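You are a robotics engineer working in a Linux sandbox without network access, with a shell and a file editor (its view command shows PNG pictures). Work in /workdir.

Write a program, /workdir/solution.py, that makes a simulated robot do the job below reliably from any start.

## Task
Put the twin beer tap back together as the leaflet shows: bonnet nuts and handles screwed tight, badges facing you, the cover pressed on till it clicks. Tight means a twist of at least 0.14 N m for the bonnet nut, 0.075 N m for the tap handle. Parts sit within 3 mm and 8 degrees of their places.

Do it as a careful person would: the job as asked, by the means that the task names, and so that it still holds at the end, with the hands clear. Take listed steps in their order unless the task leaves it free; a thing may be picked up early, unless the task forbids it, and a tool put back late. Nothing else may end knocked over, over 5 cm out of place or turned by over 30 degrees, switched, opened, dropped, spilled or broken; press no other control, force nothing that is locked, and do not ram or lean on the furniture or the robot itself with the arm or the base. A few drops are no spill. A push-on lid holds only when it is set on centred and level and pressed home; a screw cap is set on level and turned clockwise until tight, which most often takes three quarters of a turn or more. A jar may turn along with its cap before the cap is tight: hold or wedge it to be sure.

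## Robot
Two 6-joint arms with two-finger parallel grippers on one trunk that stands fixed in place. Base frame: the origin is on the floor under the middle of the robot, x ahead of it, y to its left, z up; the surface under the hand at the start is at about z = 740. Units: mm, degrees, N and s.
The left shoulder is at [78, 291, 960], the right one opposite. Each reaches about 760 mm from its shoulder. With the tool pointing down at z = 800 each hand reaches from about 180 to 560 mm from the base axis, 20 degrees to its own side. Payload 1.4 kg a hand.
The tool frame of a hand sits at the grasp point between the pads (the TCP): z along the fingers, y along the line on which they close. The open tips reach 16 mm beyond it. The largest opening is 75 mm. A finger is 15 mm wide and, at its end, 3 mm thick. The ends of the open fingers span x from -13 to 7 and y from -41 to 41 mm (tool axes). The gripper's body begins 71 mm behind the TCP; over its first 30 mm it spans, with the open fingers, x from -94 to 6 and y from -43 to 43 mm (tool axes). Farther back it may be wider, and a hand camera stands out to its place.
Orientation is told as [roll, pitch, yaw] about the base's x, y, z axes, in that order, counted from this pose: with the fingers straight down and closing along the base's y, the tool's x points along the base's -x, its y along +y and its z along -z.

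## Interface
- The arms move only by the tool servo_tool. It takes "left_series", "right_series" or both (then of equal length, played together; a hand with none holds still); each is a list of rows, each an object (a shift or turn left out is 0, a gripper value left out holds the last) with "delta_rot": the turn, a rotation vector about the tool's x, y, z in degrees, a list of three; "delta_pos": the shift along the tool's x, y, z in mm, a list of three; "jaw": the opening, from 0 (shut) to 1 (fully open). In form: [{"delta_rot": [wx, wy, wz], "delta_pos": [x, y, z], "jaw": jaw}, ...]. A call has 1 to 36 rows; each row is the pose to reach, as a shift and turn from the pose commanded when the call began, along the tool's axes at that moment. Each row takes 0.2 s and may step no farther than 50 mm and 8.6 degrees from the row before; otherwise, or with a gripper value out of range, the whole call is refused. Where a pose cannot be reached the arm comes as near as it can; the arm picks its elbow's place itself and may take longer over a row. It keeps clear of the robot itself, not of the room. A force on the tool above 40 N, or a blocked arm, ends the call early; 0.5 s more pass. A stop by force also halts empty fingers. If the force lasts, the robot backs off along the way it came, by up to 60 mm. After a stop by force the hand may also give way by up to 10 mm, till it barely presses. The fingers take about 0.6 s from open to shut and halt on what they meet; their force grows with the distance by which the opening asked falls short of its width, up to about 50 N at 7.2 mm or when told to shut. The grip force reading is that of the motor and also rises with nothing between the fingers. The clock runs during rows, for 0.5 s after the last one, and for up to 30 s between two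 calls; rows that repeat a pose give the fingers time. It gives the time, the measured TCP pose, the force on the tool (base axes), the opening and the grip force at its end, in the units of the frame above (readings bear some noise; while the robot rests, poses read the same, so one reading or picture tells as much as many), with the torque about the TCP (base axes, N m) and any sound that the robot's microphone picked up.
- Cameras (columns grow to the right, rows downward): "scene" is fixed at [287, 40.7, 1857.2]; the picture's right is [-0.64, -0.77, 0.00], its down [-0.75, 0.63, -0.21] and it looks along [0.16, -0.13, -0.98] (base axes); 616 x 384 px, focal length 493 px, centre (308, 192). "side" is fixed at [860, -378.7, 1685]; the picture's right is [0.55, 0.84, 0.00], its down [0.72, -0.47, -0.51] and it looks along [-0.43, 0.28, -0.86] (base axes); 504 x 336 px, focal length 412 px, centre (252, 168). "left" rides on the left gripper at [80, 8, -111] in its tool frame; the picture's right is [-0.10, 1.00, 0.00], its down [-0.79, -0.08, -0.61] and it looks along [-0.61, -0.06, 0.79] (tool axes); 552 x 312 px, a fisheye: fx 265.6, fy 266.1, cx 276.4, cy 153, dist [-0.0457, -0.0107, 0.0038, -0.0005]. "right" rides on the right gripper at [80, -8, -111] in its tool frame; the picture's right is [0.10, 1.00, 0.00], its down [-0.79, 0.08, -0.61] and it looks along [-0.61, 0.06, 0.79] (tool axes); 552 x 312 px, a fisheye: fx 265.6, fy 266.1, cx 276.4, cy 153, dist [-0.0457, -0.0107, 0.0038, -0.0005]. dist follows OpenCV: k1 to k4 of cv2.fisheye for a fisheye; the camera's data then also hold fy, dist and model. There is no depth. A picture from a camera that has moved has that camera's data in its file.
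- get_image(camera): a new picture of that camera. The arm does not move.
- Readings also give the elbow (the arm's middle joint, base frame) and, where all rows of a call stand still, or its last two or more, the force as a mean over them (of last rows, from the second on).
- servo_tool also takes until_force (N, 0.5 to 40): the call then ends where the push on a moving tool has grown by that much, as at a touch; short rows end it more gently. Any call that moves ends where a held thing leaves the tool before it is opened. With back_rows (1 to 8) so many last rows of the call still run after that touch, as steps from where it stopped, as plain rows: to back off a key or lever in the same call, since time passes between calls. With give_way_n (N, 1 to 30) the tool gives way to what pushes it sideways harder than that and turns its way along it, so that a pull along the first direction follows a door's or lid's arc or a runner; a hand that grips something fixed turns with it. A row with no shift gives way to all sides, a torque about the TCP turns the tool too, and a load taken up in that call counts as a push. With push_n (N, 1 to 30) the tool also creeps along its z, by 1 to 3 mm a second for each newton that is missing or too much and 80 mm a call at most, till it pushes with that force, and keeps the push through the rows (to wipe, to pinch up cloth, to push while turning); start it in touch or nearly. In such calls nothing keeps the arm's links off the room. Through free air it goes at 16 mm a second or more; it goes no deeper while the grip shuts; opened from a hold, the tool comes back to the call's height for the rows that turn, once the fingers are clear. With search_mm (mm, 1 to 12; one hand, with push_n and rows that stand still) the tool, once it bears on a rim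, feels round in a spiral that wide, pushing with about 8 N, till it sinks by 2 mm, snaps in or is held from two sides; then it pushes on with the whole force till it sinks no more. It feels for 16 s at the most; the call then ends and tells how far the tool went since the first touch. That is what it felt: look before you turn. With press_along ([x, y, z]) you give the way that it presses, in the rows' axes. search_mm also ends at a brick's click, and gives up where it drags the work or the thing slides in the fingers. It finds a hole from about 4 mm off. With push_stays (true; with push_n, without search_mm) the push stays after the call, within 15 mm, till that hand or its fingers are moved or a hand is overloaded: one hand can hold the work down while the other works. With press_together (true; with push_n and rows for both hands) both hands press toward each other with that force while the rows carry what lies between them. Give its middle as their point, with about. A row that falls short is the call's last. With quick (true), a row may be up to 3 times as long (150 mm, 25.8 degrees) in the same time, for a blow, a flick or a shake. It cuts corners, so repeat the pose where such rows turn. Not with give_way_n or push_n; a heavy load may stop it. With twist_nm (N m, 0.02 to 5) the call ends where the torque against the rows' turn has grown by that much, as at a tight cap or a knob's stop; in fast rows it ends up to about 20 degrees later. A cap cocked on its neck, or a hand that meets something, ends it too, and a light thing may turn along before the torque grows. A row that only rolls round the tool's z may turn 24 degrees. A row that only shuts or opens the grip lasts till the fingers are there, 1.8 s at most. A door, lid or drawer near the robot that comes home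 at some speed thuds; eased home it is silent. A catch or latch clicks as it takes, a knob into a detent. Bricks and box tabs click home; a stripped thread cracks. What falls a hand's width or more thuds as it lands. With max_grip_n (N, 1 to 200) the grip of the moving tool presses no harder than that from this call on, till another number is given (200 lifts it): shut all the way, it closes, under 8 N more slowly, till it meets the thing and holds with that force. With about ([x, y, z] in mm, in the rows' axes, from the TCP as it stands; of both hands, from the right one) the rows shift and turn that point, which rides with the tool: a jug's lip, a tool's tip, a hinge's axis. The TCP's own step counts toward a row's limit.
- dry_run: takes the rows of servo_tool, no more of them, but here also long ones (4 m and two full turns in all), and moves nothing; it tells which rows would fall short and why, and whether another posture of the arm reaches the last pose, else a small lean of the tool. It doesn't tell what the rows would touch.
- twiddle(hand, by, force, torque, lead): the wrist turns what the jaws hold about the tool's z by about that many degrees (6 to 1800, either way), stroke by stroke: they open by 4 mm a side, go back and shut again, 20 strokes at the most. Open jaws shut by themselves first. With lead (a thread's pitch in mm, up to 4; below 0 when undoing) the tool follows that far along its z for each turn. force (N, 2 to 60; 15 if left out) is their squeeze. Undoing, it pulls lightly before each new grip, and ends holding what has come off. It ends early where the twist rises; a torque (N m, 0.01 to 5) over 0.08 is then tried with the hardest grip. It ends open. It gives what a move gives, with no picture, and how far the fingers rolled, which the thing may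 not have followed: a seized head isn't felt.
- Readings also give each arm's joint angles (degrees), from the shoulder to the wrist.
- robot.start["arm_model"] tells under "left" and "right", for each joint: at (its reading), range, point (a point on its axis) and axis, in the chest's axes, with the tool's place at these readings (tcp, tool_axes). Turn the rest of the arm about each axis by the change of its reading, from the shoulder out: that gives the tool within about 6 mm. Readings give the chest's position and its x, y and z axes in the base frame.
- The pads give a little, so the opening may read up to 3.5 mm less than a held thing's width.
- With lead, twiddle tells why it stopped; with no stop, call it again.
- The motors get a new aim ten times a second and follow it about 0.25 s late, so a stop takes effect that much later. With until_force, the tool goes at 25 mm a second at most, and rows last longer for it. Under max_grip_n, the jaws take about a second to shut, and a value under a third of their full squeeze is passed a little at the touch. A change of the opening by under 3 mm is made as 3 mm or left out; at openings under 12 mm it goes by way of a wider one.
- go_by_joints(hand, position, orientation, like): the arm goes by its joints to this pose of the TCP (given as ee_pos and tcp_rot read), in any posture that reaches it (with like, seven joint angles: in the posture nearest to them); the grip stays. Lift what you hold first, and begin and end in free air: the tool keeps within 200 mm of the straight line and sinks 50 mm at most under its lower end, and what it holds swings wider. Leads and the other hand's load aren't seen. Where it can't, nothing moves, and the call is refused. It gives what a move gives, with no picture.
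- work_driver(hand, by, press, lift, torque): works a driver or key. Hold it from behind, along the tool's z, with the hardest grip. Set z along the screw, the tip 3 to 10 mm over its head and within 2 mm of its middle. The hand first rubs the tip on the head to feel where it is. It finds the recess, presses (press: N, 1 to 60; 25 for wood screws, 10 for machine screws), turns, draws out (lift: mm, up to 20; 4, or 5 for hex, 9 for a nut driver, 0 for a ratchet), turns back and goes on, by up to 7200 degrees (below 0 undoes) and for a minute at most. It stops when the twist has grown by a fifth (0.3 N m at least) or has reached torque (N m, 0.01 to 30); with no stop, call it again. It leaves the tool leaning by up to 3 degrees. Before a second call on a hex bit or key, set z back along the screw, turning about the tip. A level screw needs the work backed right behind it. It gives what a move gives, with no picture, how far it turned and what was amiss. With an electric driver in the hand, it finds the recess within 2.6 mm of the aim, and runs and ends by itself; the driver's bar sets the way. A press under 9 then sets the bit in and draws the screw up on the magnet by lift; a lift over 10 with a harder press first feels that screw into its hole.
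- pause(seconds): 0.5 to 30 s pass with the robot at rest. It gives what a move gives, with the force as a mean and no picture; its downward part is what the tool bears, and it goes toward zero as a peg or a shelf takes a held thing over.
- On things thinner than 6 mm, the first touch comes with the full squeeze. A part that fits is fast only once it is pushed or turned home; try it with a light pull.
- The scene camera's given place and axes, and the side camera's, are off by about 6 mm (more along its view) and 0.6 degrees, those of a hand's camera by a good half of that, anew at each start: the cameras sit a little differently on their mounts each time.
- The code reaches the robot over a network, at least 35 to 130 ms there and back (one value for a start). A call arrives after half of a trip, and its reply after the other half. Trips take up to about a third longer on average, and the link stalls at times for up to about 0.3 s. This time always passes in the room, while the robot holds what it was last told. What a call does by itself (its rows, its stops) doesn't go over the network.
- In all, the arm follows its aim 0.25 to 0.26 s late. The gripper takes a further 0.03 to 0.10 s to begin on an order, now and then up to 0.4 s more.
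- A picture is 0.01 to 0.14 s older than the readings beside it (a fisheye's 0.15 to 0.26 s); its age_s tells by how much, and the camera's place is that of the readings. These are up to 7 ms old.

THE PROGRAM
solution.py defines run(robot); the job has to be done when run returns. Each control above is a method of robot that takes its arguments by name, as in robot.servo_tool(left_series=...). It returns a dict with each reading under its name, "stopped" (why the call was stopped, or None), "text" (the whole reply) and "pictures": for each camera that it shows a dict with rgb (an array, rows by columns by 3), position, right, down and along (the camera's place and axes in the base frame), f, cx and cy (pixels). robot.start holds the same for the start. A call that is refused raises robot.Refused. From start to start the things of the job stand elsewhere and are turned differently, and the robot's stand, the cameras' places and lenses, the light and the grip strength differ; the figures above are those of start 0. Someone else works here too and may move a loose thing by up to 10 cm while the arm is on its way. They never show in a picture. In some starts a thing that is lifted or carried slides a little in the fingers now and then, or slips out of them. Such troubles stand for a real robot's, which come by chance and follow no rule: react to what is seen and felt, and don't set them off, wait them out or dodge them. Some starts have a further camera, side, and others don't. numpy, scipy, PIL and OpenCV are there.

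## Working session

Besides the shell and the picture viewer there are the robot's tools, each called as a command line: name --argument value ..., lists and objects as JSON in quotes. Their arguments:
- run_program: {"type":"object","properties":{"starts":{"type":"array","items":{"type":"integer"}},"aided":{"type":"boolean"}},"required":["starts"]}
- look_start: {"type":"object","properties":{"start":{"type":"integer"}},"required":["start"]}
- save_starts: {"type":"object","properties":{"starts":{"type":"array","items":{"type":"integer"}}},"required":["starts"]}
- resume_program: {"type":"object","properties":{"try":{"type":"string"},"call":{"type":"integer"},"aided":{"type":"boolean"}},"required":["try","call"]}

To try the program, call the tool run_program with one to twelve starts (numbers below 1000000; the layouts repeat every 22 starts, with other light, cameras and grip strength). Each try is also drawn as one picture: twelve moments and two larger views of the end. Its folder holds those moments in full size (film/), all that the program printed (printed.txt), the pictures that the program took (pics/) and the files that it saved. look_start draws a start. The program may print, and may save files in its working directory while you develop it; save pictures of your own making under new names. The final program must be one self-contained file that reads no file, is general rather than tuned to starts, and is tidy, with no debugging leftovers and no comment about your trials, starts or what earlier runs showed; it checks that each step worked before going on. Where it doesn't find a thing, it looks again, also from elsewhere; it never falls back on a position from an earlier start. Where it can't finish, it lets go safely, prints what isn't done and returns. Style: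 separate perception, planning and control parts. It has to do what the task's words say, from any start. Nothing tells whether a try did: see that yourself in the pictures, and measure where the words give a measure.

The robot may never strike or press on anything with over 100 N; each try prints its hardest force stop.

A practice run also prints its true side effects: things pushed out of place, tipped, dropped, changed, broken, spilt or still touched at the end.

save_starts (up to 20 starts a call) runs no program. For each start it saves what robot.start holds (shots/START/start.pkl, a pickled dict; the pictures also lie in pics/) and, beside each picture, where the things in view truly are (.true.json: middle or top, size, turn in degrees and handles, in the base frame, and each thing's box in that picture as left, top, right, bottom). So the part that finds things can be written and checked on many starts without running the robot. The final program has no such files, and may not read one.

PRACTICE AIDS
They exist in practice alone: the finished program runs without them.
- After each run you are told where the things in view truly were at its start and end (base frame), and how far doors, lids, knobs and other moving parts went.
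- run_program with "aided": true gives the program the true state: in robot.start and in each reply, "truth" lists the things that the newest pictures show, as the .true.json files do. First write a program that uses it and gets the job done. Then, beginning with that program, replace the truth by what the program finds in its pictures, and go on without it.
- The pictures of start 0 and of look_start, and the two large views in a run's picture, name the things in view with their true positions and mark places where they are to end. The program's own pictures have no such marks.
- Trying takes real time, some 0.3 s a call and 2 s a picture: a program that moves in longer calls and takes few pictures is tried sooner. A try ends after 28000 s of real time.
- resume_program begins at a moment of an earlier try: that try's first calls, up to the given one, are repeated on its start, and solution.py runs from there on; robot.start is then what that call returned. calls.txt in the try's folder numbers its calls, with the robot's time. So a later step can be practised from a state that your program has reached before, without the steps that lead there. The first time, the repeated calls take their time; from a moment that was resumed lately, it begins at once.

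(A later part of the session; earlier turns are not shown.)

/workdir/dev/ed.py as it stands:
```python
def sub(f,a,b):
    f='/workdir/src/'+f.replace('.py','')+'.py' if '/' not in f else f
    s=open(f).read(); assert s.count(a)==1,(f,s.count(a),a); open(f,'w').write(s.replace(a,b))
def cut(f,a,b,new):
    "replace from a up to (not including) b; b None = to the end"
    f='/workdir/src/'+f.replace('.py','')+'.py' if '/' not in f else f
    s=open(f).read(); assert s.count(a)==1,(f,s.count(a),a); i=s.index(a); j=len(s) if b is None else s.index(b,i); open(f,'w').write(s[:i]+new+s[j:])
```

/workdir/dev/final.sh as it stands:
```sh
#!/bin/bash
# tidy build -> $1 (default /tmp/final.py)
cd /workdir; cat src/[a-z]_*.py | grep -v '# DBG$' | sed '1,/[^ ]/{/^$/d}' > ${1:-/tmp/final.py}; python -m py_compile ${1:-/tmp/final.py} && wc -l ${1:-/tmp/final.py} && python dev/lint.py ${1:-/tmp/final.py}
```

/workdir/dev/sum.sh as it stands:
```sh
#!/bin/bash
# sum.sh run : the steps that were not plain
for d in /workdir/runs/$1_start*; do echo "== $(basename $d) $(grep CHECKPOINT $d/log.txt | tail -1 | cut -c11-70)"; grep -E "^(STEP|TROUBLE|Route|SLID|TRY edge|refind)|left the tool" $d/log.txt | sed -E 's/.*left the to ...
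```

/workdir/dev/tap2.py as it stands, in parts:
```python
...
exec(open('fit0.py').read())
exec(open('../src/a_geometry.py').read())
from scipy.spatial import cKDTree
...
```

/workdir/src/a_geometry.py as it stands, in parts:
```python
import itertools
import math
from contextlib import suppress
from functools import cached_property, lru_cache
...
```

```bash
cd /workdir && cat src/p_arm.py src/q_cell.py
```

```text
# ----------------------------------------------------------------------------
# Control: one arm
# ----------------------------------------------------------------------------

class Trouble(Exception):
    """A step did not work out."""


class Astray(Trouble):
    """The part that was let go over its seat is not on it."""


class Hopeless(Trouble):
    """Another try would not help."""


class Arm:
    """Moves one arm to true poses, by way of the survey's estimate of its errors."""

    STIFFNESS = np.array([320.0, 320.0, 320.0, 18.0, 17.0, 17.0])
    OUT_OF_REACH = "out of reach"
    STRETCHED = 45.0  # With its elbow at less than this angle the arm is slow to come to rest.

    def __init__(self, robot, side, survey):
        self.robot, self.side, self.survey = robot, side, survey
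        self.read(robot.start)
        self.aim = self.reading
        self.load, self.lag = np.zeros((0, 4)), np.zeros(6)
        self.mount = survey.mounts[side] = self.reading.inv @ Picture(side, robot.get_image(camera=side)["pictures"][side]).given

    def read(self, reply):
        roll, pitch, yaw = reply[self.side + "_tcp_rot"]
        self.reply = reply
        self.reading = Pose(reply[self.side + "_ee_pos"], rz(yaw) @ ry(pitch) @ rx(roll) @ TOOL_DOWN)
        self.joints = inverse(self.reading, self.side)
        self.width = float(reply[self.side + "_grip_width"])
        self.force = np.array(reply[self.side + "_ft_force"], float)  # DBG
        self.torque = np.array(reply[self.side + "_ft_torque"], float)
        self.survey.moved(self.side, self.joints)

    @property
    def pose(self):
        return self.survey.tool(self.side, self.joints)

    def heard(self, sound):
        return any(sound in line for line in self.reply["text"].splitlines() if "heard" in line)

    def hand(self, width):
        """Balls round the hand and its load, in the tool frame."""
        return np.concatenate([finger_balls(width), palm_balls(self.side), self.load])

    def body(self):
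        """Balls round the arm, the hand and its load."""
        joints = self.joints
        hand = placed(self.hand(self.width), self.survey.tool(self.side, joints))
        return np.concatenate([hand, link_balls(joints, self.side)[1], upper_arm_balls(joints, self.side)])

    def send(self, aims, opening=None, **options):
        """Runs through poses as the arm reads them; tells why it stopped early, if it did."""
        count = math.ceil(max(norm(aims[0].p - self.aim.p) / 45, norm(turn_of(aims[0].R @ self.aim.R.T)) / 8))
        aims = [self.aim.toward(aims[0], k / count) for k in range(1, count)] + list(aims)
        rows = [{"delta_pos": self.aim.inv(aim.p).tolist(), "delta_rot": turn_of(self.aim.R.T @ aim.R).tolist()}
                for aim in aims]
        if opening is not None:
            rows[0]["jaw"] = min(1.0, opening / 75.0)
        try:
            self.read(self.robot.servo_tool(**{self.side + "_series": rows}, **options))
        except self.robot.Refused as refusal:
            raise Trouble("a move of the %s hand was refused (%s)" % (self.side, refusal)) from refusal
        stopped = self.reply["stopped"] or (self.OUT_OF_REACH if self.OUT_OF_REACH in self.reply["text"] else None)
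        self.aim, self.lag = (self.reading, np.zeros(6)) if stopped else (aims[-1], self.lag)
        trace(self, aims, opening, options)  # DBG
        return stopped

    def plan(self, goal, room, width):
        """The poses, one for each row, of a free way to where the joints read `goal`."""
        hand = self.hand(width)

        def gap_at(joints):
            balls = np.concatenate([placed(hand, self.survey.tool(self.side, joints)), link_balls(joints, self.side)[1]])
            return min(room.gap(balls), (balls[:, 2] - balls[:, 3]).min() - TABLE - NUT.height + 10)

        for margin, count in ((22, 40), (18, 120), (9, 40)):
            corners = find_path(self.joints, goal, gap_at, self.side, margin, count)
            if corners:
                margin < 22 and dbg("NARROW", margin)  # DBG
                return rows_along(corners, self.side)
        raise Trouble("there is no free way for the %s hand" % self.side)

    def travel(self, goal, room, opening=None):
        """Goes through free air to the pose where the joints read `goal`."""
        for _ in range(3):
            aims = self.plan(goal, room, max(self.width, opening or 0))
            aims += aims[-1:] * (5 if goal[2] < self.STRETCHED else 1)
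            stopped = next(filter(None, (self.send(aims[k:k + 36], opening) for k in range(0, len(aims), 36))), None)
            if stopped != self.OUT_OF_REACH:
                break
            self.settle()
        if stopped:
            raise Trouble("the %s hand was stopped on its way" % self.side)
        self.settle()

    def settle(self):
        """Measures the joints' lag in free air. More than is natural means that a stop has shifted the robot's own aim."""
        if norm(self.reading.p - self.aim.p) > 7 or norm(turn_of(self.reading.R @ self.aim.R.T)) > 2.5:
            dbg("RESYNC", self.reading.p - self.aim.p)  # DBG
            self.aim = self.reading
        self.lag = self.measured_lag()

    def reaches(self, pose):
        return joint_room(self.survey.joints_for(self.side, pose)) > 0

    def joints_for(self, pose):
        joints = self.survey.joints_for(self.side, pose)
        if joint_room(joints) < -1:
            raise Trouble("the %s hand cannot reach that far" % self.side)
        return joints

    def aim_for(self, pose, push=None, point=None):
        """What to command so that the tool has this pose and, as its joints give, pushes so at a point."""
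        joints = self.joints_for(pose)
        if push is not None:
            levers = jacobian(joints, self.side, pose.inv(point))[:3] * math.degrees(1e-3)
            joints = joints + np.degrees(levers.T @ push / self.STIFFNESS)
        return forward(joints - self.lag, self.side)

    def glide(self, pose, step=12.0, opening=None, **options):
        """Goes to a pose in a straight line, by `step` millimetres a row."""
        goal = self.aim_for(pose)
        count = max(norm(goal.p - self.aim.p) / step, norm(turn_of(goal.R @ self.aim.R.T)) / 6, 1)
        count = min(math.ceil(count), 35)
        aims = [self.aim.toward(goal, (k + 1) / count) for k in range(count)]
        return self.send(aims + [goal], opening, **options)

    def withdraw(self, start, offset):
        """Glides to this offset from a pose, or as far that way as the arm reaches."""
        poses = (start.shifted(share * offset) for share in np.linspace(1, 0, 11))
        for pose in itertools.islice(filter(self.reaches, poses), 1):
            self.glide(pose)

    def measured_lag(self):
        return self.joints - inverse(self.aim, self.side)

    def move(self, pose, within=2.0, step=12.0):
        """Glides to a pose through free air and makes up for what the joints lag behind."""
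        lag, miss = self.lag, np.zeros(3)
        for _ in range(3):
            stopped, before, miss = self.glide(pose, step), miss, self.pose.p - pose.p
            if stopped or norm(miss) > 6 and miss @ before > 0.7 * before @ before > 25:
                self.lag = lag
                self.glide(self.pose)
                raise Trouble("the %s hand met something" % self.side)
            self.lag = self.lag + (self.measured_lag() - self.lag) * (1.0 if norm(miss) > 5 and miss @ before >= 0 else 0.5)
            if norm(miss) < within:
                break

    def grip(self, opening, force=200):
        self.send([self.aim] * 2, opening, max_grip_n=force)

    def back_off(self):
        """Lets go of whatever the fingers squeeze, and lifts a low hand a little."""
        self.load = np.zeros((0, 4))
        if self.reply[self.side + "_finger_force"] > 5:
            self.grip(self.width + 12)
        if self.pose.p[2] < TABLE + 235:
            self.withdraw(self.pose, 25 * UP)
            self.settle()

    def picture(self):
        """A picture of the hand's camera, taken at rest, in which the fingers are marked as hiding what lies behind them."""
        for _ in range(4):
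            picture = Picture(self.side, self.robot.get_image(camera=self.side)["pictures"][self.side])
            if norm(picture.given.p - self.reading(self.mount.p)) < 2:
                break
            dbg("CREEP", norm(picture.given.p - self.reading(self.mount.p)))  # DBG
            self.read(self.robot.pause(seconds=0.5))
        picture.joints, picture.width = self.joints, self.width
        self.survey.place(picture)
        for hull in finger_hulls(self.width):
            picture.cover(picture.tool(hull), 3)
        picture.cover(picture.tool(grid(np.linspace(-94, 8, 5), np.linspace(-60, 60, 9), -62)), 3)
        return picture


# ----------------------------------------------------------------------------
# Control: both arms in their surroundings, and looking round
# ----------------------------------------------------------------------------

class Cell:
    """The two arms and what is known of the things round them."""

    def __init__(self, robot):
        self.robot, self.survey = robot, Survey()
        self.arms = {side: Arm(robot, side, self.survey) for side in SIDES}
        self.fixed_cameras = [name for name in robot.start.get("pictures", ["scene"]) if name not in SIDES]
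        self.racked = {(kind, side): Part(kind, Pose(), 0.0, guided=True) for side in SIDES for kind in (LEVER, BADGE)}
        self.parts = list(self.racked.values())
        self.usable, self.pictures, self.awkward, self.setbacks = [], [], [], []

    def clutter(self, without=None):
        """The solids of the parts that are not on the tap."""
        return [solid for part in self.parts if part is not without and part.match > 0.55 for solid in part.solids()]

    def other(self, arm):
        return self.arms[opposite(arm.side)]

    def room(self, arm):
        return Room(self.survey.solids() + self.clutter(), self.other(arm).body())

    def room_to_plan(self, without=None):
        return Room(self.survey.solids() + self.clutter(without), setbacks=self.setbacks)

    def mishaps_at(self, part):
        return sum(norm(part.middle - place) < 20 for place in self.awkward)

    def park(self, arm):
        if joint_way(arm.joints, PARKED[arm.side]) > 40:
            arm.travel(PARKED[arm.side], self.room(arm))

    def picture(self, camera):
        """A new picture in which the robot's own parts are marked as hiding what lies behind them."""
        if camera in SIDES:
            picture = self.arms[camera].picture()
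        else:
            picture = Picture(camera, self.robot.get_image(camera=camera)["pictures"][camera])
            self.survey.place(picture)
        picture.cover_solids(Solids(stand(0)))
        for side in SIDES:
            if side != camera:
                picture.cover_balls(self.arms[side].body())
        return picture

    def view(self, target, wish, arms=None, blockers=(), earlier=()):
        """A list with one picture of a point, or with none. The nearer hand takes it, unless the other sees much better."""
        blockers, options = Solids(stand(2) + list(blockers)), []
        for rank, arm in enumerate(sorted(arms or self.usable, key=lambda arm: norm(target - shoulder(arm.side)))):
            room = Room(self.survey.solids() + self.clutter(), parked_balls(opposite(arm.side)))
            options += [(cost + 2 * rank, joints, arm)
                        for cost, joints in viewpoints(self.survey, arm.side, room, target, wish, blockers, earlier)]
        for _, joints, arm in sorted(options, key=first):
            with suppress(Trouble):
                self.park(self.other(arm))
                arm.travel(joints, self.room(arm))
                return [self.picture(arm.side)]
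        return []

    def find_tap(self):
        survey = self.survey
        for arm in self.arms.values():
            self.park(arm)
        self.pictures = [self.picture(camera) for camera in self.fixed_cameras + list(SIDES)]
        fixed = self.pictures[:-2]
        if not (survey.find_tap(fixed[:1]) or survey.find_tap(self.pictures)):
            raise Trouble("the tap is not in sight")
        for picture in fixed:
            survey.align([picture])
            survey.improve(picture)
        survey.find_others(self.pictures)
        self.stock_boards()

    def stock_boards(self):
        """Puts the levers and badges where their boards are now."""
        for (kind, side), part in self.racked.items():
            if side + " board" in self.survey.known:
                part.pose, part.match = self.survey.pose(side + " board") @ racked(kind, side), 1.0

    def calibrate(self, arm):
        """Learns how this arm's readings err, by looking at its fingers and at the tap from several places."""
        survey, tap = self.survey, self.survey.pose("tap")
        shots = []
        for opening in (24, 75):
            arm.grip(opening)
            shots.append((arm.picture(), arm.width))
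        survey.mounts[arm.side] = find_mount(shots, survey.mounts[arm.side])
        dbg("mount", arm.side, survey.mounts[arm.side].p)  # DBG
        body, board = tap((-40, 0, 60)), tap((-90, 270 * sign_of(arm.side), 0))
        pictures = []
        for target, *wish in ((board, 0, 10, 330), (body, 0, 20, 330), (body, 30, 30, 300), (body, -30, 35, 280),
                              (body, 0, 45, 260), (body, 0, 10, 260), (board, 0, 35, 250)):
            pictures += self.view(target, wish, [arm])
        if len(pictures) >= 3 and survey.align(pictures[:4]) > 0.5:
            self.usable.append(arm)
            for picture in pictures:
                survey.improve(picture)
            self.pictures += pictures
        self.park(arm)

    def look_round(self):
        """Finds the tap, calibrates the arms that can reach it, and then finds the boards exactly."""
        survey = self.survey
        self.find_tap()
        for arm in self.arms.values():
            if norm((survey.pose("tap")((NECK_X, 0, 0)) - shoulder(arm.side))[:2]) < 740:
                self.calibrate(arm)
        if not self.usable:
            raise Trouble("neither hand's camera could be matched with the tap")
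        blind = [side for side in SIDES if self.arms[side] not in self.usable]
        self.pictures = [picture for picture in self.pictures if picture.name not in blind]
        for picture in self.pictures:
            survey.place(picture)
        survey.find_others([picture for k, picture in enumerate(self.pictures) if k % 2 or picture.name not in SIDES])
        for picture in self.pictures:
            survey.improve(picture, survey.known)
        for picture in self.pictures:
            survey.place(picture)
        self.stock_boards()
        self.take_stock(self.pictures, LOOSE_KINDS)
        self.pictures = []

    def sights(self, pictures):
        hulls = [hull for part in self.parts if part.guided and part.match > 0 for hull in part.hulls()]
        return [Sight(picture, self.survey, hulls) for picture in pictures]

    def take_stock(self, pictures, kinds):
        """Adds the likely places of parts of these kinds to the list. One that overlaps another kind's is trusted less."""
        for found in find_parts(self.sights(pictures), self.survey, kinds):
            overlapping = [part for part in self.parts if overlap(part, found)]
            known = [part for part in overlapping if part.kind is found.kind]
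            found.match -= 0.12 * any(part.match > found.match - 0.1 for part in overlapping if part not in known)
            if all(0 < part.match < found.match for part in known):
                self.parts = [part for part in self.parts if part not in known] + [found]
        dbg("stock", [(p.kind.name[:4], *p.middle.astype(int).tolist(), round(float(p.match), 2)) for p in self.parts if p.match > .55])  # DBG

    def close_views(self, part):
        """Pictures of a part from two sides."""
        others = [other for other in self.parts if other.match > 0.7 and not overlap(other, part)]
        blockers, pictures = self.survey.solids() + [solid for other in others for solid in other.solids()], []
        for turn in (-20, 25):
            pictures += self.view(part.middle, (turn, 20, 220), blockers=blockers, earlier=pictures)
        for picture in pictures:
            picture.fits = self.survey.improve(picture, self.survey.known, self.clutter())
        return pictures

    def inspect(self, guess, least=0.62):
        """Looks closely at a guess; gives the part as it truly lies, or None, and the pictures."""
        pictures = self.close_views(guess)
        guess.match = 0.0
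        if not pictures:
            return None, pictures
        sights = self.sights(pictures)
        part = measure_part(guess.kind, guess.middle, sights, self.survey)
        dbg("inspect", part.kind.name, part.middle, part.tilt, part.match)  # DBG
        if part.match < least:
            return None, pictures
        if part.kind is SEAT_RING:  # The steel end of a handle looks much like one.
            rival = guess_poses(HANDLE, sights, self.survey, part.middle, 30)[0]
            if rival.match > 0.6 and not any(other.kind is HANDLE and overlap(other, rival) for other in self.parts):
                self.parts.append(rival)
        for k, other in enumerate(self.parts):
            near = norm(other.middle - part.middle) < 70 + other.kind.height / 2
            if near and other.kind in LOOSE_KINDS and other.match > 0.45:
                self.parts[k] = other = measure_part(other.kind, other.middle, sights, self.survey)
                if overlap(other, part) and other.kind is not part.kind and other.merit > part.merit + 0.03:
                    return None, pictures
        self.parts = [other for other in self.parts if other is not guess and not overlap(other, part)] + [part]
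        return part, pictures

    def look_at(self, places):
        """New pictures from the fixed cameras, and from the hands' cameras turned on these places."""
        pictures = []
        for place in places:
            pair = []
            for turn in (-25, 25):
                pair += self.view(place, (turn, 10, 300), blockers=self.survey.solids(), earlier=pair)
            pictures += pair
        for arm in self.arms.values():
            self.park(arm)
        pictures += [self.picture(camera) for camera in self.fixed_cameras]
        for picture in pictures:
            self.survey.improve(picture, self.survey.known, self.clutter())
        return pictures

    def find_racked(self, kind, side):
        """The lever or the badge on the board of this side, with close pictures of it."""
        survey, part, board = self.survey, self.racked[kind, side], side + " board"
        if part not in self.parts:
            raise Hopeless("the %s has fallen" % kind.name)
        for aside in (0, 250, 400):
            if aside:
                survey.find_board(side, self.look_at([survey.pose("tap")((-90, aside * sign_of(side), 0))]))
                self.stock_boards()
            pictures = self.close_views(part) if board in survey.known else []
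            if any(picture.fits.get(board, 0) >= 0.4 for picture in pictures):
                self.stock_boards()
                return part, pictures
        raise Hopeless("the %s board could not be found" % side)

    def find(self, kind, side, wanted, lost_at=None):
        """A part for the seat on this side, of which `wanted` are still loose, with close pictures of it."""
        if kind not in LOOSE_KINDS:
            return self.find_racked(kind, side)
        tap = self.survey.pose("tap")
        rounds = [[] if lost_at is None else [lost_at * [1, 1, 0] + TABLE * UP],
                  [tap((-170, y, 0)) for y in (250, 0, -250)], [tap((60, y, 0)) for y in (300, 70, -70, -300)],
                  [tap((x, y, 0)) for x in (-280, -40) for y in (450, 150, -150, -450)]]
        for least in (0.62, 0.55):
            self.parts = [part for part in self.parts if part.match > 0 or part.guided]
            for places in rounds:
                if places:
                    self.take_stock(self.look_at(places), [kind])
                for _ in range(5):
                    guesses = sorted((part for part in self.parts if part.kind is kind and part.match > 0.4),
                                     key=lambda part: -part.match)
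                    guesses = [guess for guess in guesses[:wanted] if guess.match > guesses[0].match - 0.25]
                    if guesses:
                        part, pictures = self.inspect(min(guesses, key=lambda guess: (
                            self.mishaps_at(guess), -tap.inv(guess.middle)[1] * sign_of(side))), least)
                        if part:
                            return part, pictures
        raise Hopeless("no %s could be found" % kind.name)
```

```bash
cd /workdir && cat > /tmp/e2.py <<'EOF'
from ed import *
sub('a_geometry', 'import itertools\nimport math\n', '''"""Puts the twin beer tap back together, in the order of its leaflet.

The cover goes on first; then, for both taps, the seat ring, the lever, the friction ring, the bonnet nut, the handle and
the badge.

Perception fits edge models of the tap, the boards and the parts to the pictures. One filter, the Survey, holds their poses
together with the errors of the cameras' mounts and of the arms' readings.
Planning chooses hands, grasps and free ways, and the moves that make an awkwardly lying part fit to be taken.
Control carries each part to its seat, looks whether it sits there, and presses it on or screws it tight.

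Lengths are in millimetres, angles in degrees, forces in newtons and torques in newton metres.
"""

import itertools
import math
''')
EOF
dev/py /tmp/e2.py && head -20 src/a_geometry.py && cat dev/build.sh && dev/build.sh && dev/final.sh && cat src/b_models.py
```

```text
"""Puts the twin beer tap back together, in the order of its leaflet.

The cover goes on first; then, for both taps, the seat ring, the lever, the friction ring, the bonnet nut, the handle and
the badge.

Perception fits edge models of the tap, the boards and the parts to the pictures. One filter, the Survey, holds their poses
together with the errors of the cameras' mounts and of the arms' readings.
Planning chooses hands, grasps and free ways, and the moves that make an awkwardly lying part fit to be taken.
Control carries each part to its seat, looks whether it sits there, and presses it on or screws it tight.

Lengths are in millimetres, angles in degrees, forces in newtons and torques in newton metres.
"""

import itertools
import math
from contextlib import suppress
from functools import cached_property, lru_cache

import cv2
import numpy as np
#!/bin/bash
# usage: build.sh experiment.py  -> solution.py
cd /workdir; cat src/[a-y]_*.py dev/dbg.py ${1:-src/z_run.py} > solution.py; python -m py_compile solution.py && wc -l solution.py
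3042 solution.py
2930 /tmp/final.py
unused globals []
unused attributes []
unknown attributes ['Refused', 'as_rotvec', 'equations', 'from_matrix', 'get_image', 'pause', 'servo_tool', 'start']
unused local edges ['_eye']
long lines []


# ----------------------------------------------------------------------------
# Models: the tap, the boards, the parts and the hands (mm)
# ----------------------------------------------------------------------------

TABLE, PLATE_TOP, BOARD_TOP = 740.0, 6.0, 10.0
NECK_X, TAP_Y, NECK_TOP, BOSS_TOP, SOCKET_TOP = -75.0, 70.0, 98.0, 102.8, 102.2


def on_table(x, y, yaw):
    return Pose((x, y, TABLE), rz(yaw))


def tap_shape():
    """The bare tap. Its frame lies on the table under the brass boss; the spouts point along -x."""
    pieces = [Box((-56, -110, 0), (40, 110, PLATE_TOP - 0.4), 6, top_only=True),
              Turned([(0, -105), (19.9, -105), (23.8, -101), (23.8, 101), (19.9, 105), (0, 105)],
                     Pose((0, 0, 61.8), rx(90)), 5, smooth=(1, 4)),
              Turned([(21.7, 77), (21.7, 95.7), (17.2, 95.7)]),
              Turned([(17.2, 95.7), (17.2, BOSS_TOP), (0, BOSS_TOP)], step=2)]
    for s in (1, -1):
        y = s * TAP_Y
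        barrel, neck = Pose((0, y, 61.8), ry(90)), Pose((NECK_X, y, 0))
        pieces += [Box((-20, s * 28.5, PLATE_TOP - 0.4), (20, s * 43.7, 47)),
                   Box((-8.9, y - 11.6, 62), (8.9, y + 11.6, SOCKET_TOP), 2.5),
                   Box((-3.4, y - 6.6, SOCKET_TOP - 1), (3.4, y + 6.6, SOCKET_TOP), 2, solid=False, top_only=True),
                   Turned([(0, -39.2), (15, -39.2), (17.6, -36.6), (17.6, -10), (0, -10)], barrel, 4, smooth=(1,)),
                   Turned([(0, -101), (10.2, -101), (13.4, -97.8), (13.4, -10), (0, -10)], barrel, 3),
                   rod(6.5, -133, -100, barrel, step=None), rod(6, 14.6, 50, Pose((-127.2, y, 0)), step=4),
                   Turned([(12.3, 62), (12.3, 88.5), (0, 88.5)], neck, smooth=(1,)),
                   Turned([(12.3, 88.5), (12.8, 88.5), (12.8, NECK_TOP), (9.4, NECK_TOP), (9.4, 95)], neck, 2)]
        pieces += [rod(4.7, PLATE_TOP - 0.4, PLATE_TOP + 2.5, Pose((x, s * 98, 0)), step=None) for x in (-44, 28)]
    return Shape(*pieces)


def board_shape(s):
    """A parts board; s is 1 for the one on the left. The blocks stand on the far side, +x."""
    return Shape(Box((-75, -115, 0), (75, 115, BOARD_TOP), 7), Box((27, -14, BOARD_TOP), (53, 14, 38)),
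                 Box((33.5, -75 * s - 15, BOARD_TOP), (46.5, -75 * s + 15, 26)),
                 rod(3, BOARD_TOP, 20, Pose((40, 75 * s, 0)), step=None))


TAP = tap_shape()
BOARDS = {"left": board_shape(1), "right": board_shape(-1)}
LEAFLET_FACE = Fixed(Shape(Box((0, -212, -2), (305, 212, 0), 5, top_only=True)), Pose(R=ry(-60)))
LEAFLET = np.array([(x, y, z) for x, z in ((-4, 0), (150, 270), (190, 270), (190, 0)) for y in (-218, 218)])

OWN, OTHER, UNSURE, MIRROR = 1, -1, 0, 2


class Kind:
    """A kind of part. Its frame lies at its foot, with z along its axis."""

    either_way = False

    def __init__(self, name, shape, radius, height):
        self.name, self.shape, self.radius, self.height = name, shape, radius, height
        self.points = np.concatenate(shape.hulls) - UP * height / 2


class LooseKind(Kind):
    """A turned part that may lie anywhere. `looks` tells how each stretch of its profile shows `colour`."""

    def __init__(self, name, profile, looks, colour, smooth=(), either_way=False):
        body = Turned(profile, step=1.5, smooth=smooth)
        super().__init__(name, Shape(body), *body.profile.max(0))
        self.body, self.colour, self.either_way = body, colour, either_way
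        self.spread = max(7.0, self.height / 5)
        step, patches = math.sqrt(self.radius * (self.radius + self.height) / 22), []
        for start, run, (outward, upward), look in zip(body.profile, body.runs, body.normals, looks):
            rows = max(1, round(norm(run) / step))
            for r, z in start + run * ((np.arange(rows) + 0.5) / rows)[:, None]:
                ring = circle(max(6, round(2 * np.pi * r / step)))
                area = 2 * np.pi * r * norm(run) / rows / len(ring)
                patches += [np.r_[way * r + UP * (z - self.height / 2), way * outward + UP * upward, area, look] for way in ring]
        patches = np.array(patches, np.float32)
        self.points, self.normals, self.areas, self.looks = patches[:, :3], patches[:, 3:6], patches[:, 6], patches[:, 7]
        self.lopsided = (self.points[self.looks > 0, 2].min() + self.points[self.looks > 0, 2].max()) / 2

    def radius_at(self, z):
        outer = self.body.profile[self.body.profile[:, 0] > 0.6 * self.radius]
        return float(np.interp(z, outer[:, 1], outer[:, 0]))


COVER = LooseKind("cover", [(0, 0), (21.8, 0), (21.8, 10.8), (18.8, 14), (0, 14)], [OWN] * 4, "grey")
SEAT_RING = LooseKind("seat ring", [(0, 0), (5.3, 0), (8.9, 0), (8.9, 11.8), (5.3, 11.8), (0, 11.8)],
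                      [UNSURE, OWN, OWN, OWN, UNSURE], "white", either_way=True)
FRICTION_RING = LooseKind("friction ring", [(0, 0), (4.3, 0), (10.3, 0), (10.3, 8.5), (4.3, 8.5), (0, 8.5)],
                          [UNSURE, OWN, OWN, OWN, UNSURE], "red", either_way=True)
NUT = LooseKind("bonnet nut", [(0, 0), (13.7, 0), (17, 0), (17, 32.8), (15, 35), (5, 35), (0, 35)],
                [OWN, MIRROR, MIRROR, MIRROR, MIRROR, UNSURE], "grey")
HANDLE = LooseKind("handle", [(0, 0), (4.3, 0), (8.15, 0), (8.15, 16.5), (7.6, 16.5), (11.25, 81), (7, 85), (0, 86)],
                   [UNSURE, UNSURE, OTHER, UNSURE, OWN, OWN, OWN], "black", smooth=(4, 5, 6))
LOOSE_KINDS = (COVER, SEAT_RING, FRICTION_RING, NUT, HANDLE)
LEVER = Kind("ball lever", Shape(Box((-5, -2.2, 0), (5, 2.2, 25), 1.5),
                                 Turned([(0, 24), (6, 24), (7, 28), (9, 28), (9, 32), (3.5, 32), (3.5, 60), (3.9, 60),
                                         (3.9, 71), (3, 72), (0, 72)], step=1.5, smooth=(1, 2, 6, 7, 8))), 9, 72)
BADGE = Kind("badge", Shape(Box((-2.5, -6, 0), (2.5, 6, 18), 1.0),
                            rod(25, -4, 4, Pose((0, 0, 42), ry(90)), step=2.0)), 25, 67)


def racked(kind, side):
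    """Where a lever or a badge stands on its board."""
    return Pose((40, 0, 12)) if kind is LEVER else Pose((40, -75 * sign_of(side), BOARD_TOP))


SEAT_HEIGHTS = {COVER: 96.0, SEAT_RING: 93.2, LEVER: 79.2, FRICTION_RING: 113.8, NUT: 92.0, HANDLE: 139.0, BADGE: 86.5}
STEM_TOP = SEAT_HEIGHTS[LEVER] + LEVER.height
ENTRY_HEIGHTS = {COVER: BOSS_TOP, SEAT_RING: NECK_TOP, LEVER: SEAT_HEIGHTS[SEAT_RING] + SEAT_RING.height,
                 FRICTION_RING: STEM_TOP, NUT: STEM_TOP, HANDLE: STEM_TOP, BADGE: SOCKET_TOP}
TOO_HIGH = {COVER: 4.0, SEAT_RING: 3.0, LEVER: 3.0, FRICTION_RING: 5.0, NUT: 8.0, HANDLE: 9.0, BADGE: 3.0}
RACK_DEPTHS = {LEVER: 26.0, BADGE: 16.0}
ENTRY_TILTS = {COVER: -5.0, SEAT_RING: 8.0, LEVER: 8.0}
THREAD_LENGTH, THREAD_PITCH, LEVER_PLAY = 4.2, 1.4, 14.0


def seat_of(kind, side):
    """Where a part belongs, in the tap's frame."""
    y = 0.0 if kind is COVER else TAP_Y * sign_of(side)
    return Pose((0.0 if kind in (COVER, BADGE) else NECK_X, y, SEAT_HEIGHTS[kind]))


@lru_cache
def stand(margin):
    """The solids of the robot's own trunk and shoulders, grown by a margin."""
    shoulders = [rod(72 + margin, -100, 55 + margin, Pose(shoulder(side)), step=None).solids[0] for side in SIDES]
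    return Box((-400, -440 - margin, 0), (160 + margin, 440 + margin, 865 + margin), None).solids + shoulders


FINGER_TIP, PADS = 16.3, np.array([0.0, 0.0, 9.0])
FINGER_BACK = np.array([[5.9, 3.3, 16.3], [6.0, 3.9, 10.4], [6.2, 5.3, 2.4], [6.3, 6.5, -5.6], [6.5, 8.1, -13.6],
                        [6.7, 12.1, -23.6], [6.9, 16.0, -33.6], [7.1, 19.9, -43.6]])
FINGER_SLOPE = np.array([[-6.2, -0.4, 10.4], [-15.5, 0.0, 2.4], [-24.8, 0.5, -8.6], [-37.4, 1.3, -23.6],
                         [-50.2, 2.0, -38.6]])
FINGER_LEVELS = np.array([[16.3, -4.0, 6.0, 3.3], [2.4, -15.5, 6.2, 5.3], [-13.6, -29.0, 6.5, 8.1],
                          [-42.0, -56.0, 7.0, 19.6], [-54.0, -92.0, 7.0, 26.0], [-71.0, -94.0, 7.0, 26.0]])


def finger_outline(width):
    """Edge points and tangents of both fingers that show in the hand's own camera."""
    lines = []
    for chain in (FINGER_BACK, FINGER_SLOPE, np.array([[5.9, 0.0, FINGER_TIP], [5.9, 3.0, FINGER_TIP]])):
        for s in (1, -1):
            corners = (chain + [0, width / 2, 0]) * [1, s, 1]
            lines += [line_points(a, b, min(2.0, norm(b - a) / 3)) for a, b in zip(corners, corners[1:])]
    return [np.concatenate(part) for part in zip(*lines)]


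def finger_hulls(width):
    """The corners of the convex pieces of both fingers, in the tool frame."""
    return [np.array([(x, s * (width / 2 + y), z) for z, slope, back, thick in levels
                      for x, y in ((slope, 0), (back, 0), (back, thick), (slope, 0.6 * thick))])
            for s in (1, -1) for levels in zip(FINGER_LEVELS, FINGER_LEVELS[1:])]


def hand_solids(width):
    """The fingers and the palm in the tool frame."""
    return Box((-94, -50, -101), (8, 50, -69)).solids + [hull_planes(hull) for hull in finger_hulls(width)]
```

run_program --starts '[68,69,70,71,72,73,74,75]'

```text
start 68: the program ran to its end; ended at 1361 s after 740 calls; force stops 0; side effects: none; picture: runs/077_start68/film.png
truly, at the start (base frame, mm): seat ring middle [296.0, -50.0, 746.0], turned -62.0 degrees; ball lever middle [599.0, 245.0, 788.0], turned -95.0 degrees; friction ring middle [359.0, 289.0, 744.0], turned -177.0 degrees; beer badge middle [592.0, 170.0, 783.0], turned -95.0 degrees; seat ring middle [327.0, 49.0, 746.0], turned 167.0 degrees; ball lever middle [464.0, -308.0, 788.0], turned -104.0 degrees; friction ring middle [401.0, 109.0, 744.0], turned -117.0 degrees; water badge middle [482.0, -236.0, 783.0], turned -104.0 degrees; bonnet nut middle [406.0, 371.0, 757.0], turned -97.0 degrees; tap handle middle [500.0, 196.0, 761.0], turned -106.0 degrees; bonnet nut middle [327.0, -313.0, 762.0], turned 86.0 degrees; tap handle middle [610.0, -159.0, 751.0], turned 173.0 degrees; manifold cover middle [392.0, -22.0, 747.0], turned 158.0 degrees; parts board middle [425.0, -299.0, 759.0], turned -104.0 degrees; parts board middle [559.0, 248.0, 759.0], turned -95.0 degrees
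truly, at the end (base frame, mm): seat ring middle [457.0, -80.0, 839.0], turned -90.0 degrees; ball lever middle [456.0, 60.0, 855.0], turned -92.0 degrees; friction ring middle [457.0, 60.0, 858.0], turned 156.0 degrees; beer badge middle [533.0, 60.0, 861.0], turned -90.0 degrees; seat ring middle [457.0, 60.0, 839.0], turned 180.0 degrees; ball lever middle [456.0, -81.0, 855.0], turned -90.0 degrees; friction ring middle [457.0, -80.0, 858.0], turned -140.0 degrees; water badge middle [532.0, -80.0, 861.0], turned -90.0 degrees; bonnet nut middle [457.0, 60.0, 849.0], turned -136.0 degrees; tap handle middle [456.0, 60.0, 922.0], turned 166.0 degrees; bonnet nut middle [457.0, -80.0, 849.0], turned 178.0 degrees; tap handle middle [456.0, -81.0, 922.0], turned -85.0 degrees; manifold cover middle [532.0, -10.0, 843.0], turned 164.0 degrees; parts board middle [425.0, -299.0, 759.0], turned -104.0 degrees; parts board middle [559.0, 248.0, 759.0], turned -95.0 degrees

start 69: the program ran to its end; ended at 1499 s after 806 calls; force stops 0; side effects: none; picture: runs/077_start69/film.png
truly, at the start (base frame, mm): seat ring middle [608.0, 162.0, 746.0], turned 105.0 degrees; ball lever middle [498.0, 266.0, 788.0], turned -91.0 degrees; friction ring middle [347.0, 169.0, 744.0], turned 82.0 degrees; beer badge middle [496.0, 192.0, 783.0], turned -91.0 degrees; seat ring middle [327.0, 22.0, 746.0], turned 138.0 degrees; ball lever middle [417.0, -335.0, 788.0], turned -115.0 degrees; friction ring middle [586.0, -77.0, 744.0], turned 100.0 degrees; water badge middle [449.0, -267.0, 783.0], turned -115.0 degrees; bonnet nut middle [365.0, 105.0, 757.0], turned 31.0 degrees; tap handle middle [303.0, 207.0, 751.0], turned -25.0 degrees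; bonnet nut middle [407.0, -107.0, 757.0], turned -2.0 degrees; tap handle middle [301.0, -265.0, 756.0], turned -140.0 degrees; manifold cover middle [262.0, -85.0, 747.0], turned -165.0 degrees; parts board middle [381.0, -317.0, 759.0], turned -115.0 degrees; parts board middle [458.0, 267.0, 759.0], turned -91.0 degrees
truly, at the end (base frame, mm): ball lever middle [456.0, 60.0, 855.0], turned -92.0 degrees; beer badge middle [532.0, 60.0, 861.0], turned -88.0 degrees; ball lever middle [457.0, -80.0, 855.0], turned -92.0 degrees; water badge middle [532.0, -80.0, 861.0], turned -91.0 degrees; bonnet nut middle [457.0, 60.0, 849.0], turned 16.0 degrees; tap handle middle [456.0, 60.0, 922.0], turned 87.0 degrees; bonnet nut middle [457.0, -80.0, 849.0], turned -15.0 degrees; tap handle middle [457.0, -80.0, 922.0], turned 107.0 degrees; manifold cover middle [532.0, -10.0, 843.0], turned 148.0 degrees; parts board middle [381.0, -317.0, 759.0], turned -115.0 degrees; parts board middle [458.0, 267.0, 759.0], turned -91.0 degrees

start 70: the program ran to its end; ended at 1529 s after 784 calls; force stops 0; side effects: none; picture: runs/077_start70/film.png
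truly, at the start (base frame, mm): seat ring middle [249.0, 481.0, 756.0], turned -26.0 degrees; ball lever middle [297.0, 541.0, 788.0], turned -77.0 degrees; friction ring middle [189.0, 243.0, 744.0], turned -117.0 degrees; beer badge middle [313.0, 468.0, 783.0], turned -77.0 degrees; seat ring middle [561.0, 73.0, 746.0], turned 150.0 degrees; ball lever middle [691.0, 216.0, 788.0], turned -52.0 degrees; friction ring middle [366.0, 258.0, 744.0], turned -81.0 degrees; water badge middle [645.0, 275.0, 783.0], turned -52.0 degrees; bonnet nut middle [222.0, 611.0, 767.0], turned -99.0 degrees; tap handle middle [363.0, 447.0, 751.0], turned -25.0 degrees; bonnet nut middle [581.0, 274.0, 767.0], turned -59.0 degrees; tap handle middle [511.0, 41.0, 751.0], turned -101.0 degrees; manifold cover middle [392.0, 182.0, 747.0], turned -54.0 degrees; parts board middle [257.0, 532.0, 759.0], turned -77.0 degrees
truly, at the end (base frame, mm): ball lever middle [387.0, 400.0, 855.0], turned -47.0 degrees; beer badge middle [440.0, 454.0, 861.0], turned -44.0 degrees; water badge middle [538.0, 353.0, 861.0], turned -45.0 degrees; bonnet nut middle [387.0, 401.0, 849.0], turned -134.0 degrees; tap handle middle [485.0, 301.0, 922.0], turned -47.0 degrees; bonnet nut middle [486.0, 302.0, 849.0], turned -85.0 degrees; tap handle middle [387.0, 400.0, 922.0], turned -160.0 degrees; manifold cover middle [489.0, 404.0, 843.0], turned -19.0 degrees; parts board middle [250.0, 532.0, 759.0], turned -79.0 degrees

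start 71: the program ran to its end; ended at 1470 s after 811 calls; force stops 0; side effects: none; picture: runs/077_start71/film.png
truly, at the start (base frame, mm): seat ring middle [346.0, -180.0, 746.0], turned -101.0 degrees; ball lever middle [575.0, 172.0, 788.0], turned -73.0 degrees; friction ring middle [643.0, 62.0, 749.0], turned -100.0 degrees; beer badge middle [597.0, 100.0, 783.0], turned -73.0 degrees; seat ring middle [524.0, -241.0, 746.0], turned -74.0 degrees; ball lever middle [403.0, -386.0, 788.0], turned -64.0 degrees; friction ring middle [636.0, -259.0, 744.0], turned -69.0 degrees; water badge middle [370.0, -318.0, 783.0], turned -64.0 degrees; bonnet nut middle [340.0, -40.0, 757.0], turned -28.0 degrees; tap handle middle [469.0, 293.0, 751.0], turned 108.0 degrees; bonnet nut middle [401.0, -495.0, 767.0], turned -153.0 degrees; tap handle middle [569.0, -233.0, 756.0], turned -78.0 degrees; manifold cover middle [423.0, -132.0, 747.0], turned 10.0 degrees; parts board middle [367.0, -403.0, 759.0], turned -64.0 degrees
truly, at the end (base frame, mm): ball lever middle [457.0, -40.0, 855.0], turned -92.0 degrees; friction ring middle [457.0, -41.0, 858.0], turned -84.0 degrees; beer badge middle [530.0, -41.0, 861.0], turned -90.0 degrees; ball lever middle [458.0, -180.0, 855.0], turned -92.0 degrees; friction ring middle [458.0, -180.0, 858.0], turned -102.0 degrees; water badge middle [532.0, -180.0, 861.0], turned -90.0 degrees; bonnet nut middle [457.0, -40.0, 849.0], turned -47.0 degrees; tap handle middle [457.0, -40.0, 922.0], turned 30.0 degrees; bonnet nut middle [457.0, -180.0, 849.0], turned -104.0 degrees; tap handle middle [458.0, -180.0, 922.0], turned -108.0 degrees; manifold cover middle [532.0, -110.0, 843.0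], turned 50.0 degrees; parts board middle [367.0, -403.0, 759.0], turned -64.0 degrees; parts board middle [536.0, 160.0, 759.0], turned -73.0 degrees

start 72: the program ran to its end; ended at 1509 s after 890 calls; force stops 0; side effects: none; picture: runs/077_start72/film.png
truly, at the start (base frame, mm): seat ring middle [456.0, 319.0, 756.0], turned 29.0 degrees; ball lever middle [463.0, 233.0, 788.0], turned -63.0 degrees; friction ring middle [384.0, -11.0, 744.0], turned 25.0 degrees; beer badge middle [497.0, 167.0, 783.0], turned -63.0 degrees; seat ring middle [436.0, -456.0, 746.0], turned 15.0 degrees; ball lever middle [587.0, -325.0, 788.0], turned -90.0 degrees; friction ring middle [473.0, -79.0, 744.0], turned 169.0 degrees; water badge middle [587.0, -250.0, 783.0], turned -90.0 degrees; bonnet nut middle [528.0, -33.0, 757.0], turned 47.0 degrees; tap handle middle [465.0, 132.0, 760.0], turned 98.0 degrees; bonnet nut middle [513.0, -179.0, 756.0], turned -8.0 degrees; tap handle middle [675.0, -304.0, 751.0], turned -157.0 degrees; manifold cover middle [364.0, -214.0, 747.0], turned -128.0 degrees; parts board middle [427.0, 215.0, 759.0], turned -63.0 degrees; parts board middle [547.0, -325.0, 759.0], turned -90.0 degrees
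truly, at the end (base frame, mm): ball lever middle [556.0, 10.0, 855.0], turned -90.0 degrees; friction ring middle [557.0, 10.0, 858.0], turned 96.0 degrees; beer badge middle [631.0, 9.0, 861.0], turned -88.0 degrees; ball lever middle [556.0, -131.0, 855.0], turned -91.0 degrees; friction ring middle [557.0, -131.0, 858.0], turned 165.0 degrees; water badge middle [631.0, -130.0, 861.0], turned -92.0 degrees; bonnet nut middle [557.0, 10.0, 849.0], turned 47.0 degrees; tap handle middle [556.0, 10.0, 922.0], turned 128.0 degrees; bonnet nut middle [557.0, -130.0, 849.0], turned -130.0 degrees; tap handle middle [556.0, -131.0, 922.0], turned -125.0 degrees; manifold cover middle [632.0, -60.0, 843.0], turned -118.0 degrees; parts board middle [427.0, 215.0, 759.0], turned -63.0 degrees; parts board middle [547.0, -325.0, 759.0], turned -90.0 degrees

start 73: the program ran to its end; ended at 1521 s after 813 calls; force stops 0; side effects: none; picture: runs/077_start73/film.png
truly, at the start (base frame, mm): seat ring middle [303.0, 132.0, 746.0], turned 115.0 degrees; ball lever middle [523.0, 123.0, 788.0], turned -96.0 degrees; friction ring middle [716.0, 6.0, 744.0], turned 164.0 degrees; beer badge middle [514.0, 49.0, 783.0], turned -96.0 degrees; seat ring middle [325.0, -523.0, 746.0], turned -125.0 degrees; ball lever middle [537.0, -425.0, 788.0], turned -90.0 degrees; friction ring middle [618.0, -358.0, 744.0], turned 148.0 degrees; water badge middle [537.0, -350.0, 783.0], turned -90.0 degrees; bonnet nut middle [509.0, 185.0, 767.0], turned -128.0 degrees; tap handle middle [629.0, 82.0, 751.0], turned 76.0 degrees; bonnet nut middle [681.0, -534.0, 757.0], turned -133.0 degrees; tap handle middle [371.0, -435.0, 751.0], turned 30.0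 degrees; manifold cover middle [454.0, -194.0, 747.0], turned 18.0 degrees; parts board middle [497.0, -425.0, 759.0], turned -90.0 degrees; parts board middle [483.0, 128.0, 759.0], turned -96.0 degrees
truly, at the end (base frame, mm): seat ring middle [507.0, -90.0, 839.0], turned 90.0 degrees; ball lever middle [507.0, -91.0, 855.0], turned -91.0 degrees; friction ring middle [507.0, -230.0, 858.0], turned 145.0 degrees; beer badge middle [580.0, -91.0, 861.0], turned -90.0 degrees; seat ring middle [507.0, -230.0, 839.0], turned -58.0 degrees; ball lever middle [507.0, -230.0, 855.0], turned -91.0 degrees; friction ring middle [507.0, -90.0, 858.0], turned 150.0 degrees; water badge middle [582.0, -231.0, 861.0], turned -91.0 degrees; bonnet nut middle [507.0, -90.0, 849.0], turned -175.0 degrees; tap handle middle [507.0, -91.0, 922.0], turned -111.0 degrees; bonnet nut middle [507.0, -230.0, 849.0], turned -102.0 degrees; tap handle middle [507.0, -230.0, 922.0], turned 138.0 degrees; manifold cover middle [582.0, -160.0, 843.0], turned 89.0 degrees; parts board middle [497.0, -425.0, 759.0], turned -90.0 degrees; parts board middle [483.0, 128.0, 759.0], turned -96.0 degrees

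start 74: the program ran to its end; ended at 1478 s after 765 calls; force stops 0; side effects: none; picture: runs/077_start74/film.png
truly, at the start (base frame, mm): seat ring middle [625.0, 151.0, 746.0], turned -167.0 degrees; ball lever middle [485.0, 177.0, 788.0], turned -87.0 degrees; friction ring middle [413.0, -122.0, 744.0], turned 148.0 degrees; beer badge middle [488.0, 102.0, 783.0], turned -87.0 degrees; seat ring middle [565.0, -363.0, 746.0], turned 26.0 degrees; ball lever middle [464.0, -388.0, 788.0], turned -90.0 degrees; friction ring middle [561.0, -283.0, 744.0], turned -113.0 degrees; water badge middle [464.0, -313.0, 783.0], turned -90.0 degrees; bonnet nut middle [309.0, 24.0, 757.0], turned -73.0 degrees; tap handle middle [301.0, 126.0, 751.0], turned -71.0 degrees; bonnet nut middle [216.0, -329.0, 757.0], turned 118.0 degrees; tap handle middle [276.0, -166.0, 751.0], turned -64.0 degrees; manifold cover middle [262.0, -225.0, 747.0], turned 79.0 degrees; parts board middle [445.0, 175.0, 759.0], turned -87.0 degrees; parts board middle [424.0, -388.0, 759.0], turned -90.0 degrees
truly, at the end (base frame, mm): ball lever middle [457.0, -40.0, 855.0], turned -91.0 degrees; friction ring middle [457.0, -40.0, 858.0], turned 140.0 degrees; beer badge middle [533.0, -41.0, 861.0], turned -90.0 degrees; ball lever middle [456.0, -180.0, 855.0], turned -91.0 degrees; water badge middle [532.0, -180.0, 861.0], turned -90.0 degrees; bonnet nut middle [457.0, -40.0, 849.0], turned -104.0 degrees; tap handle middle [457.0, -40.0, 922.0], turned -151.0 degrees; bonnet nut middle [457.0, -180.0, 849.0], turned 156.0 degrees; tap handle middle [456.0, -180.0, 922.0], turned -158.0 degrees; manifold cover middle [532.0, -110.0, 843.0],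 turned 29.0 degrees; parts board middle [424.0, -388.0, 759.0], turned -90.0 degrees; parts board middle [445.0, 175.0, 759.0], turned -87.0 degrees

start 75: the program ran to its end; ended at 1322 s after 723 calls; force stops 0; side effects: none; picture: runs/077_start75/film.png
truly, at the start (base frame, mm): seat ring middle [361.0, 114.0, 756.0], turned -138.0 degrees; ball lever middle [456.0, 221.0, 788.0], turned -85.0 degrees; friction ring middle [472.0, 282.0, 754.0], turned 9.0 degrees; beer badge middle [462.0, 146.0, 783.0], turned -85.0 degrees; seat ring middle [391.0, -152.0, 746.0], turned 114.0 degrees; ball lever middle [537.0, -275.0, 788.0], turned -90.0 degrees; friction ring middle [654.0, -229.0, 744.0], turned 69.0 degrees; water badge middle [537.0, -200.0, 783.0], turned -90.0 degrees; bonnet nut middle [544.0, 221.0, 757.0], turned 155.0 degrees; tap handle middle [332.0, 355.0, 755.0], turned 43.0 degrees; bonnet nut middle [653.0, -327.0, 757.0], turned 28.0 degrees; tap handle middle [369.0, -221.0, 751.0], turned -159.0 degrees; manifold cover middle [385.0, 41.0, 747.0], turned -131.0 degrees; parts board middle [416.0, 217.0, 759.0], turned -85.0 degrees; parts board middle [497.0, -275.0, 759.0], turned -90.0 degrees
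truly, at the end (base frame, mm): seat ring middle [507.0, 60.0, 839.0], turned -152.0 degrees; ball lever middle [506.0, 60.0, 855.0], turned -91.0 degrees; beer badge middle [582.0, 60.0, 861.0], turned -89.0 degrees; ball lever middle [507.0, -80.0, 855.0], turned -90.0 degrees; friction ring middle [507.0, -80.0, 858.0], turned 80.0 degrees; water badge middle [582.0, -80.0, 861.0], turned -91.0 degrees; bonnet nut middle [507.0, 60.0, 849.0], turned 126.0 degrees; tap handle middle [506.0, 60.0, 922.0], turned -138.0 degrees; bonnet nut middle [507.0, -80.0, 849.0], turned 47.0 degrees; tap handle middle [507.0, -80.0, 922.0], turned -149.0 degrees; manifold cover middle [582.0, -10.0, 843.0], turned -152.0 degrees; parts board middle [416.0, 217.0, 759.0], turned -85.0 degrees; parts board middle [497.0, -275.0, 759.0], turned -90.0 degrees
```

```bash
cd /workdir && dev/sum.sh 077 170 | cut -c1-200 | head -70; cat runs/077_start70/printed.txt | head -5
```

```text
== 077_start68  0 call 739 real 1024 cpu 171 rss 452
== 077_start69  0 call 805 real 1110 cpu 195 rss 456
cover left: cove fit 1.25 left 29 30 [-269 -74 7] 1 | !the cover is no longer where it was | cove fit 1.21 right 31 30 [-259 -23 7] 1 | e | 
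friction ring right: fric drag 3.37 right 51 51 [55 -67 4] 0 | fric fit 1.49 right 30 30 [76 -104 4] 1 | e | 
handle left: hand fit 2.08 left 17 70 [-229 217 10] 87 | DROP | !the handle slipped out of the fingers | hand fit 2.26 left 27 60 [-227 217 10] 87 | e | e | e | e | 
== 077_start70  0 call 783 real 1136 cpu 232 rss 386
friction ring left: fric drag 2.97 left 38 38 [-327 98 4] 0 | fric fit 3.86 left 30 30 [-309 80 4] 0 | e | 
handle left: hand drag 4.64 left 19 19 [-58 119 10] 88 | hand rest 3.01 left 3 0 [-43 156 14] 93 | !the fingers missed the handle | hand drag 4.01 left 21 21 [-50 133 10]
handle right: hand rest 3.9 left 26 22 [-44 158 12] 87 | hand fit 0.8 left 17 70 [-360 -144 10] 87 | e | 
badge left: badg fit 1.32 left 20 20 [-88 175 44] 0 | !the badge is no longer where it was | badg fit 1.99 left 40 40 [-88 175 44] 0 | !the badge is no longer where it wa
== 077_start71  0 call 810 real 1060 cpu 196 rss 453
seat ring left: seat fit 0.82 right 10 10 [-187 -70 6] 1 | e | e | e | 
seat ring right: hand rest 2.15 right 21 14 [43 -123 10] 95 | seat fit 1.42 right 10 10 [-8 -131 6] 1 | e | 
friction ring left: fric rest 6.39 left 34 30 [109 172 10] 33 | fric fit 1.94 left 20 70 [-147 212 10] 90 | e | e | 
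friction ring right: fric fit 0.93 right 20 20 [103 -149 4] 0 | !the fingers missed the friction ring | fric fit 1.06 right 30 30 [111 -147 4] 0 | e | 
== 077_start72  0 call 889 real 1159 cpu 209 rss 453
friction ring left: fric fit 0.97 left 30 30 [-248 49 4] 0 | !the friction ring is no longer where it was | fric fit 1.05 left 30 30 [-304 113 4] 1 | e | 
bonnet nut right: bonn rest 4.38 right 41 41 [-120 -119 17] 90 | bonn fit 1.8 right 29 60 [-295 13 17] 87 | S | S | refind [0.61 0.58] | 
handle right: hand rest 3.62 right 32 30 [43 -244 11] 88 | hand fit 0.57 right 7 80 [-290 13 10] 87 | e | 
badge left: badg fit 1.92 left 41 41 [-135 227 44] 0 | e | e | e | refind [0.71 0.66] | 
badge right: badg fit 1.91 right 41 41 [-45 -190 44] 0 | e | e | e | refind [0.74 0.7] | 
== 077_start73  0 call 812 real 1145 cpu 208 rss 454
friction ring left: fric drag 4.72 left 56 44 [134 167 4] 0 | fric fit 1.02 right 21 20 [36 -198 4] 1 | e | 
friction ring right: fric drag 3.95 right 47 37 [117 175 4] 0 | fric fit 2.19 right 40 40 [70 171 4] 0 | e | e | 
handle left: hand rest 2.48 left 29 30 [47 242 10] 88 | hand fit 0.65 right 16 70 [-294 162 10] 86 | e | 
== 077_start74  0 call 764 real 1081 cpu 183 rss 451
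seat ring right: seat fit 0.76 right 11 10 [34 -253 6] 1 | e | e | e | 
bonnet nut right: bonn rest 2.27 right 31 30 [-316 -218 17] 1 | bonn fit 0.71 right 10 10 [-220 79 17] 0 | refind [0.63 0.6] | 
handle left: hand fit 1.94 left 37 50 [-232 235 11] 87 | DROP | !the handle slipped out of the fingers | hand fit 1.99 left 37 50 [-232 230 11] 87 | e | 
== 077_start75  0 call 722 real 966 cpu 164 rss 458
```

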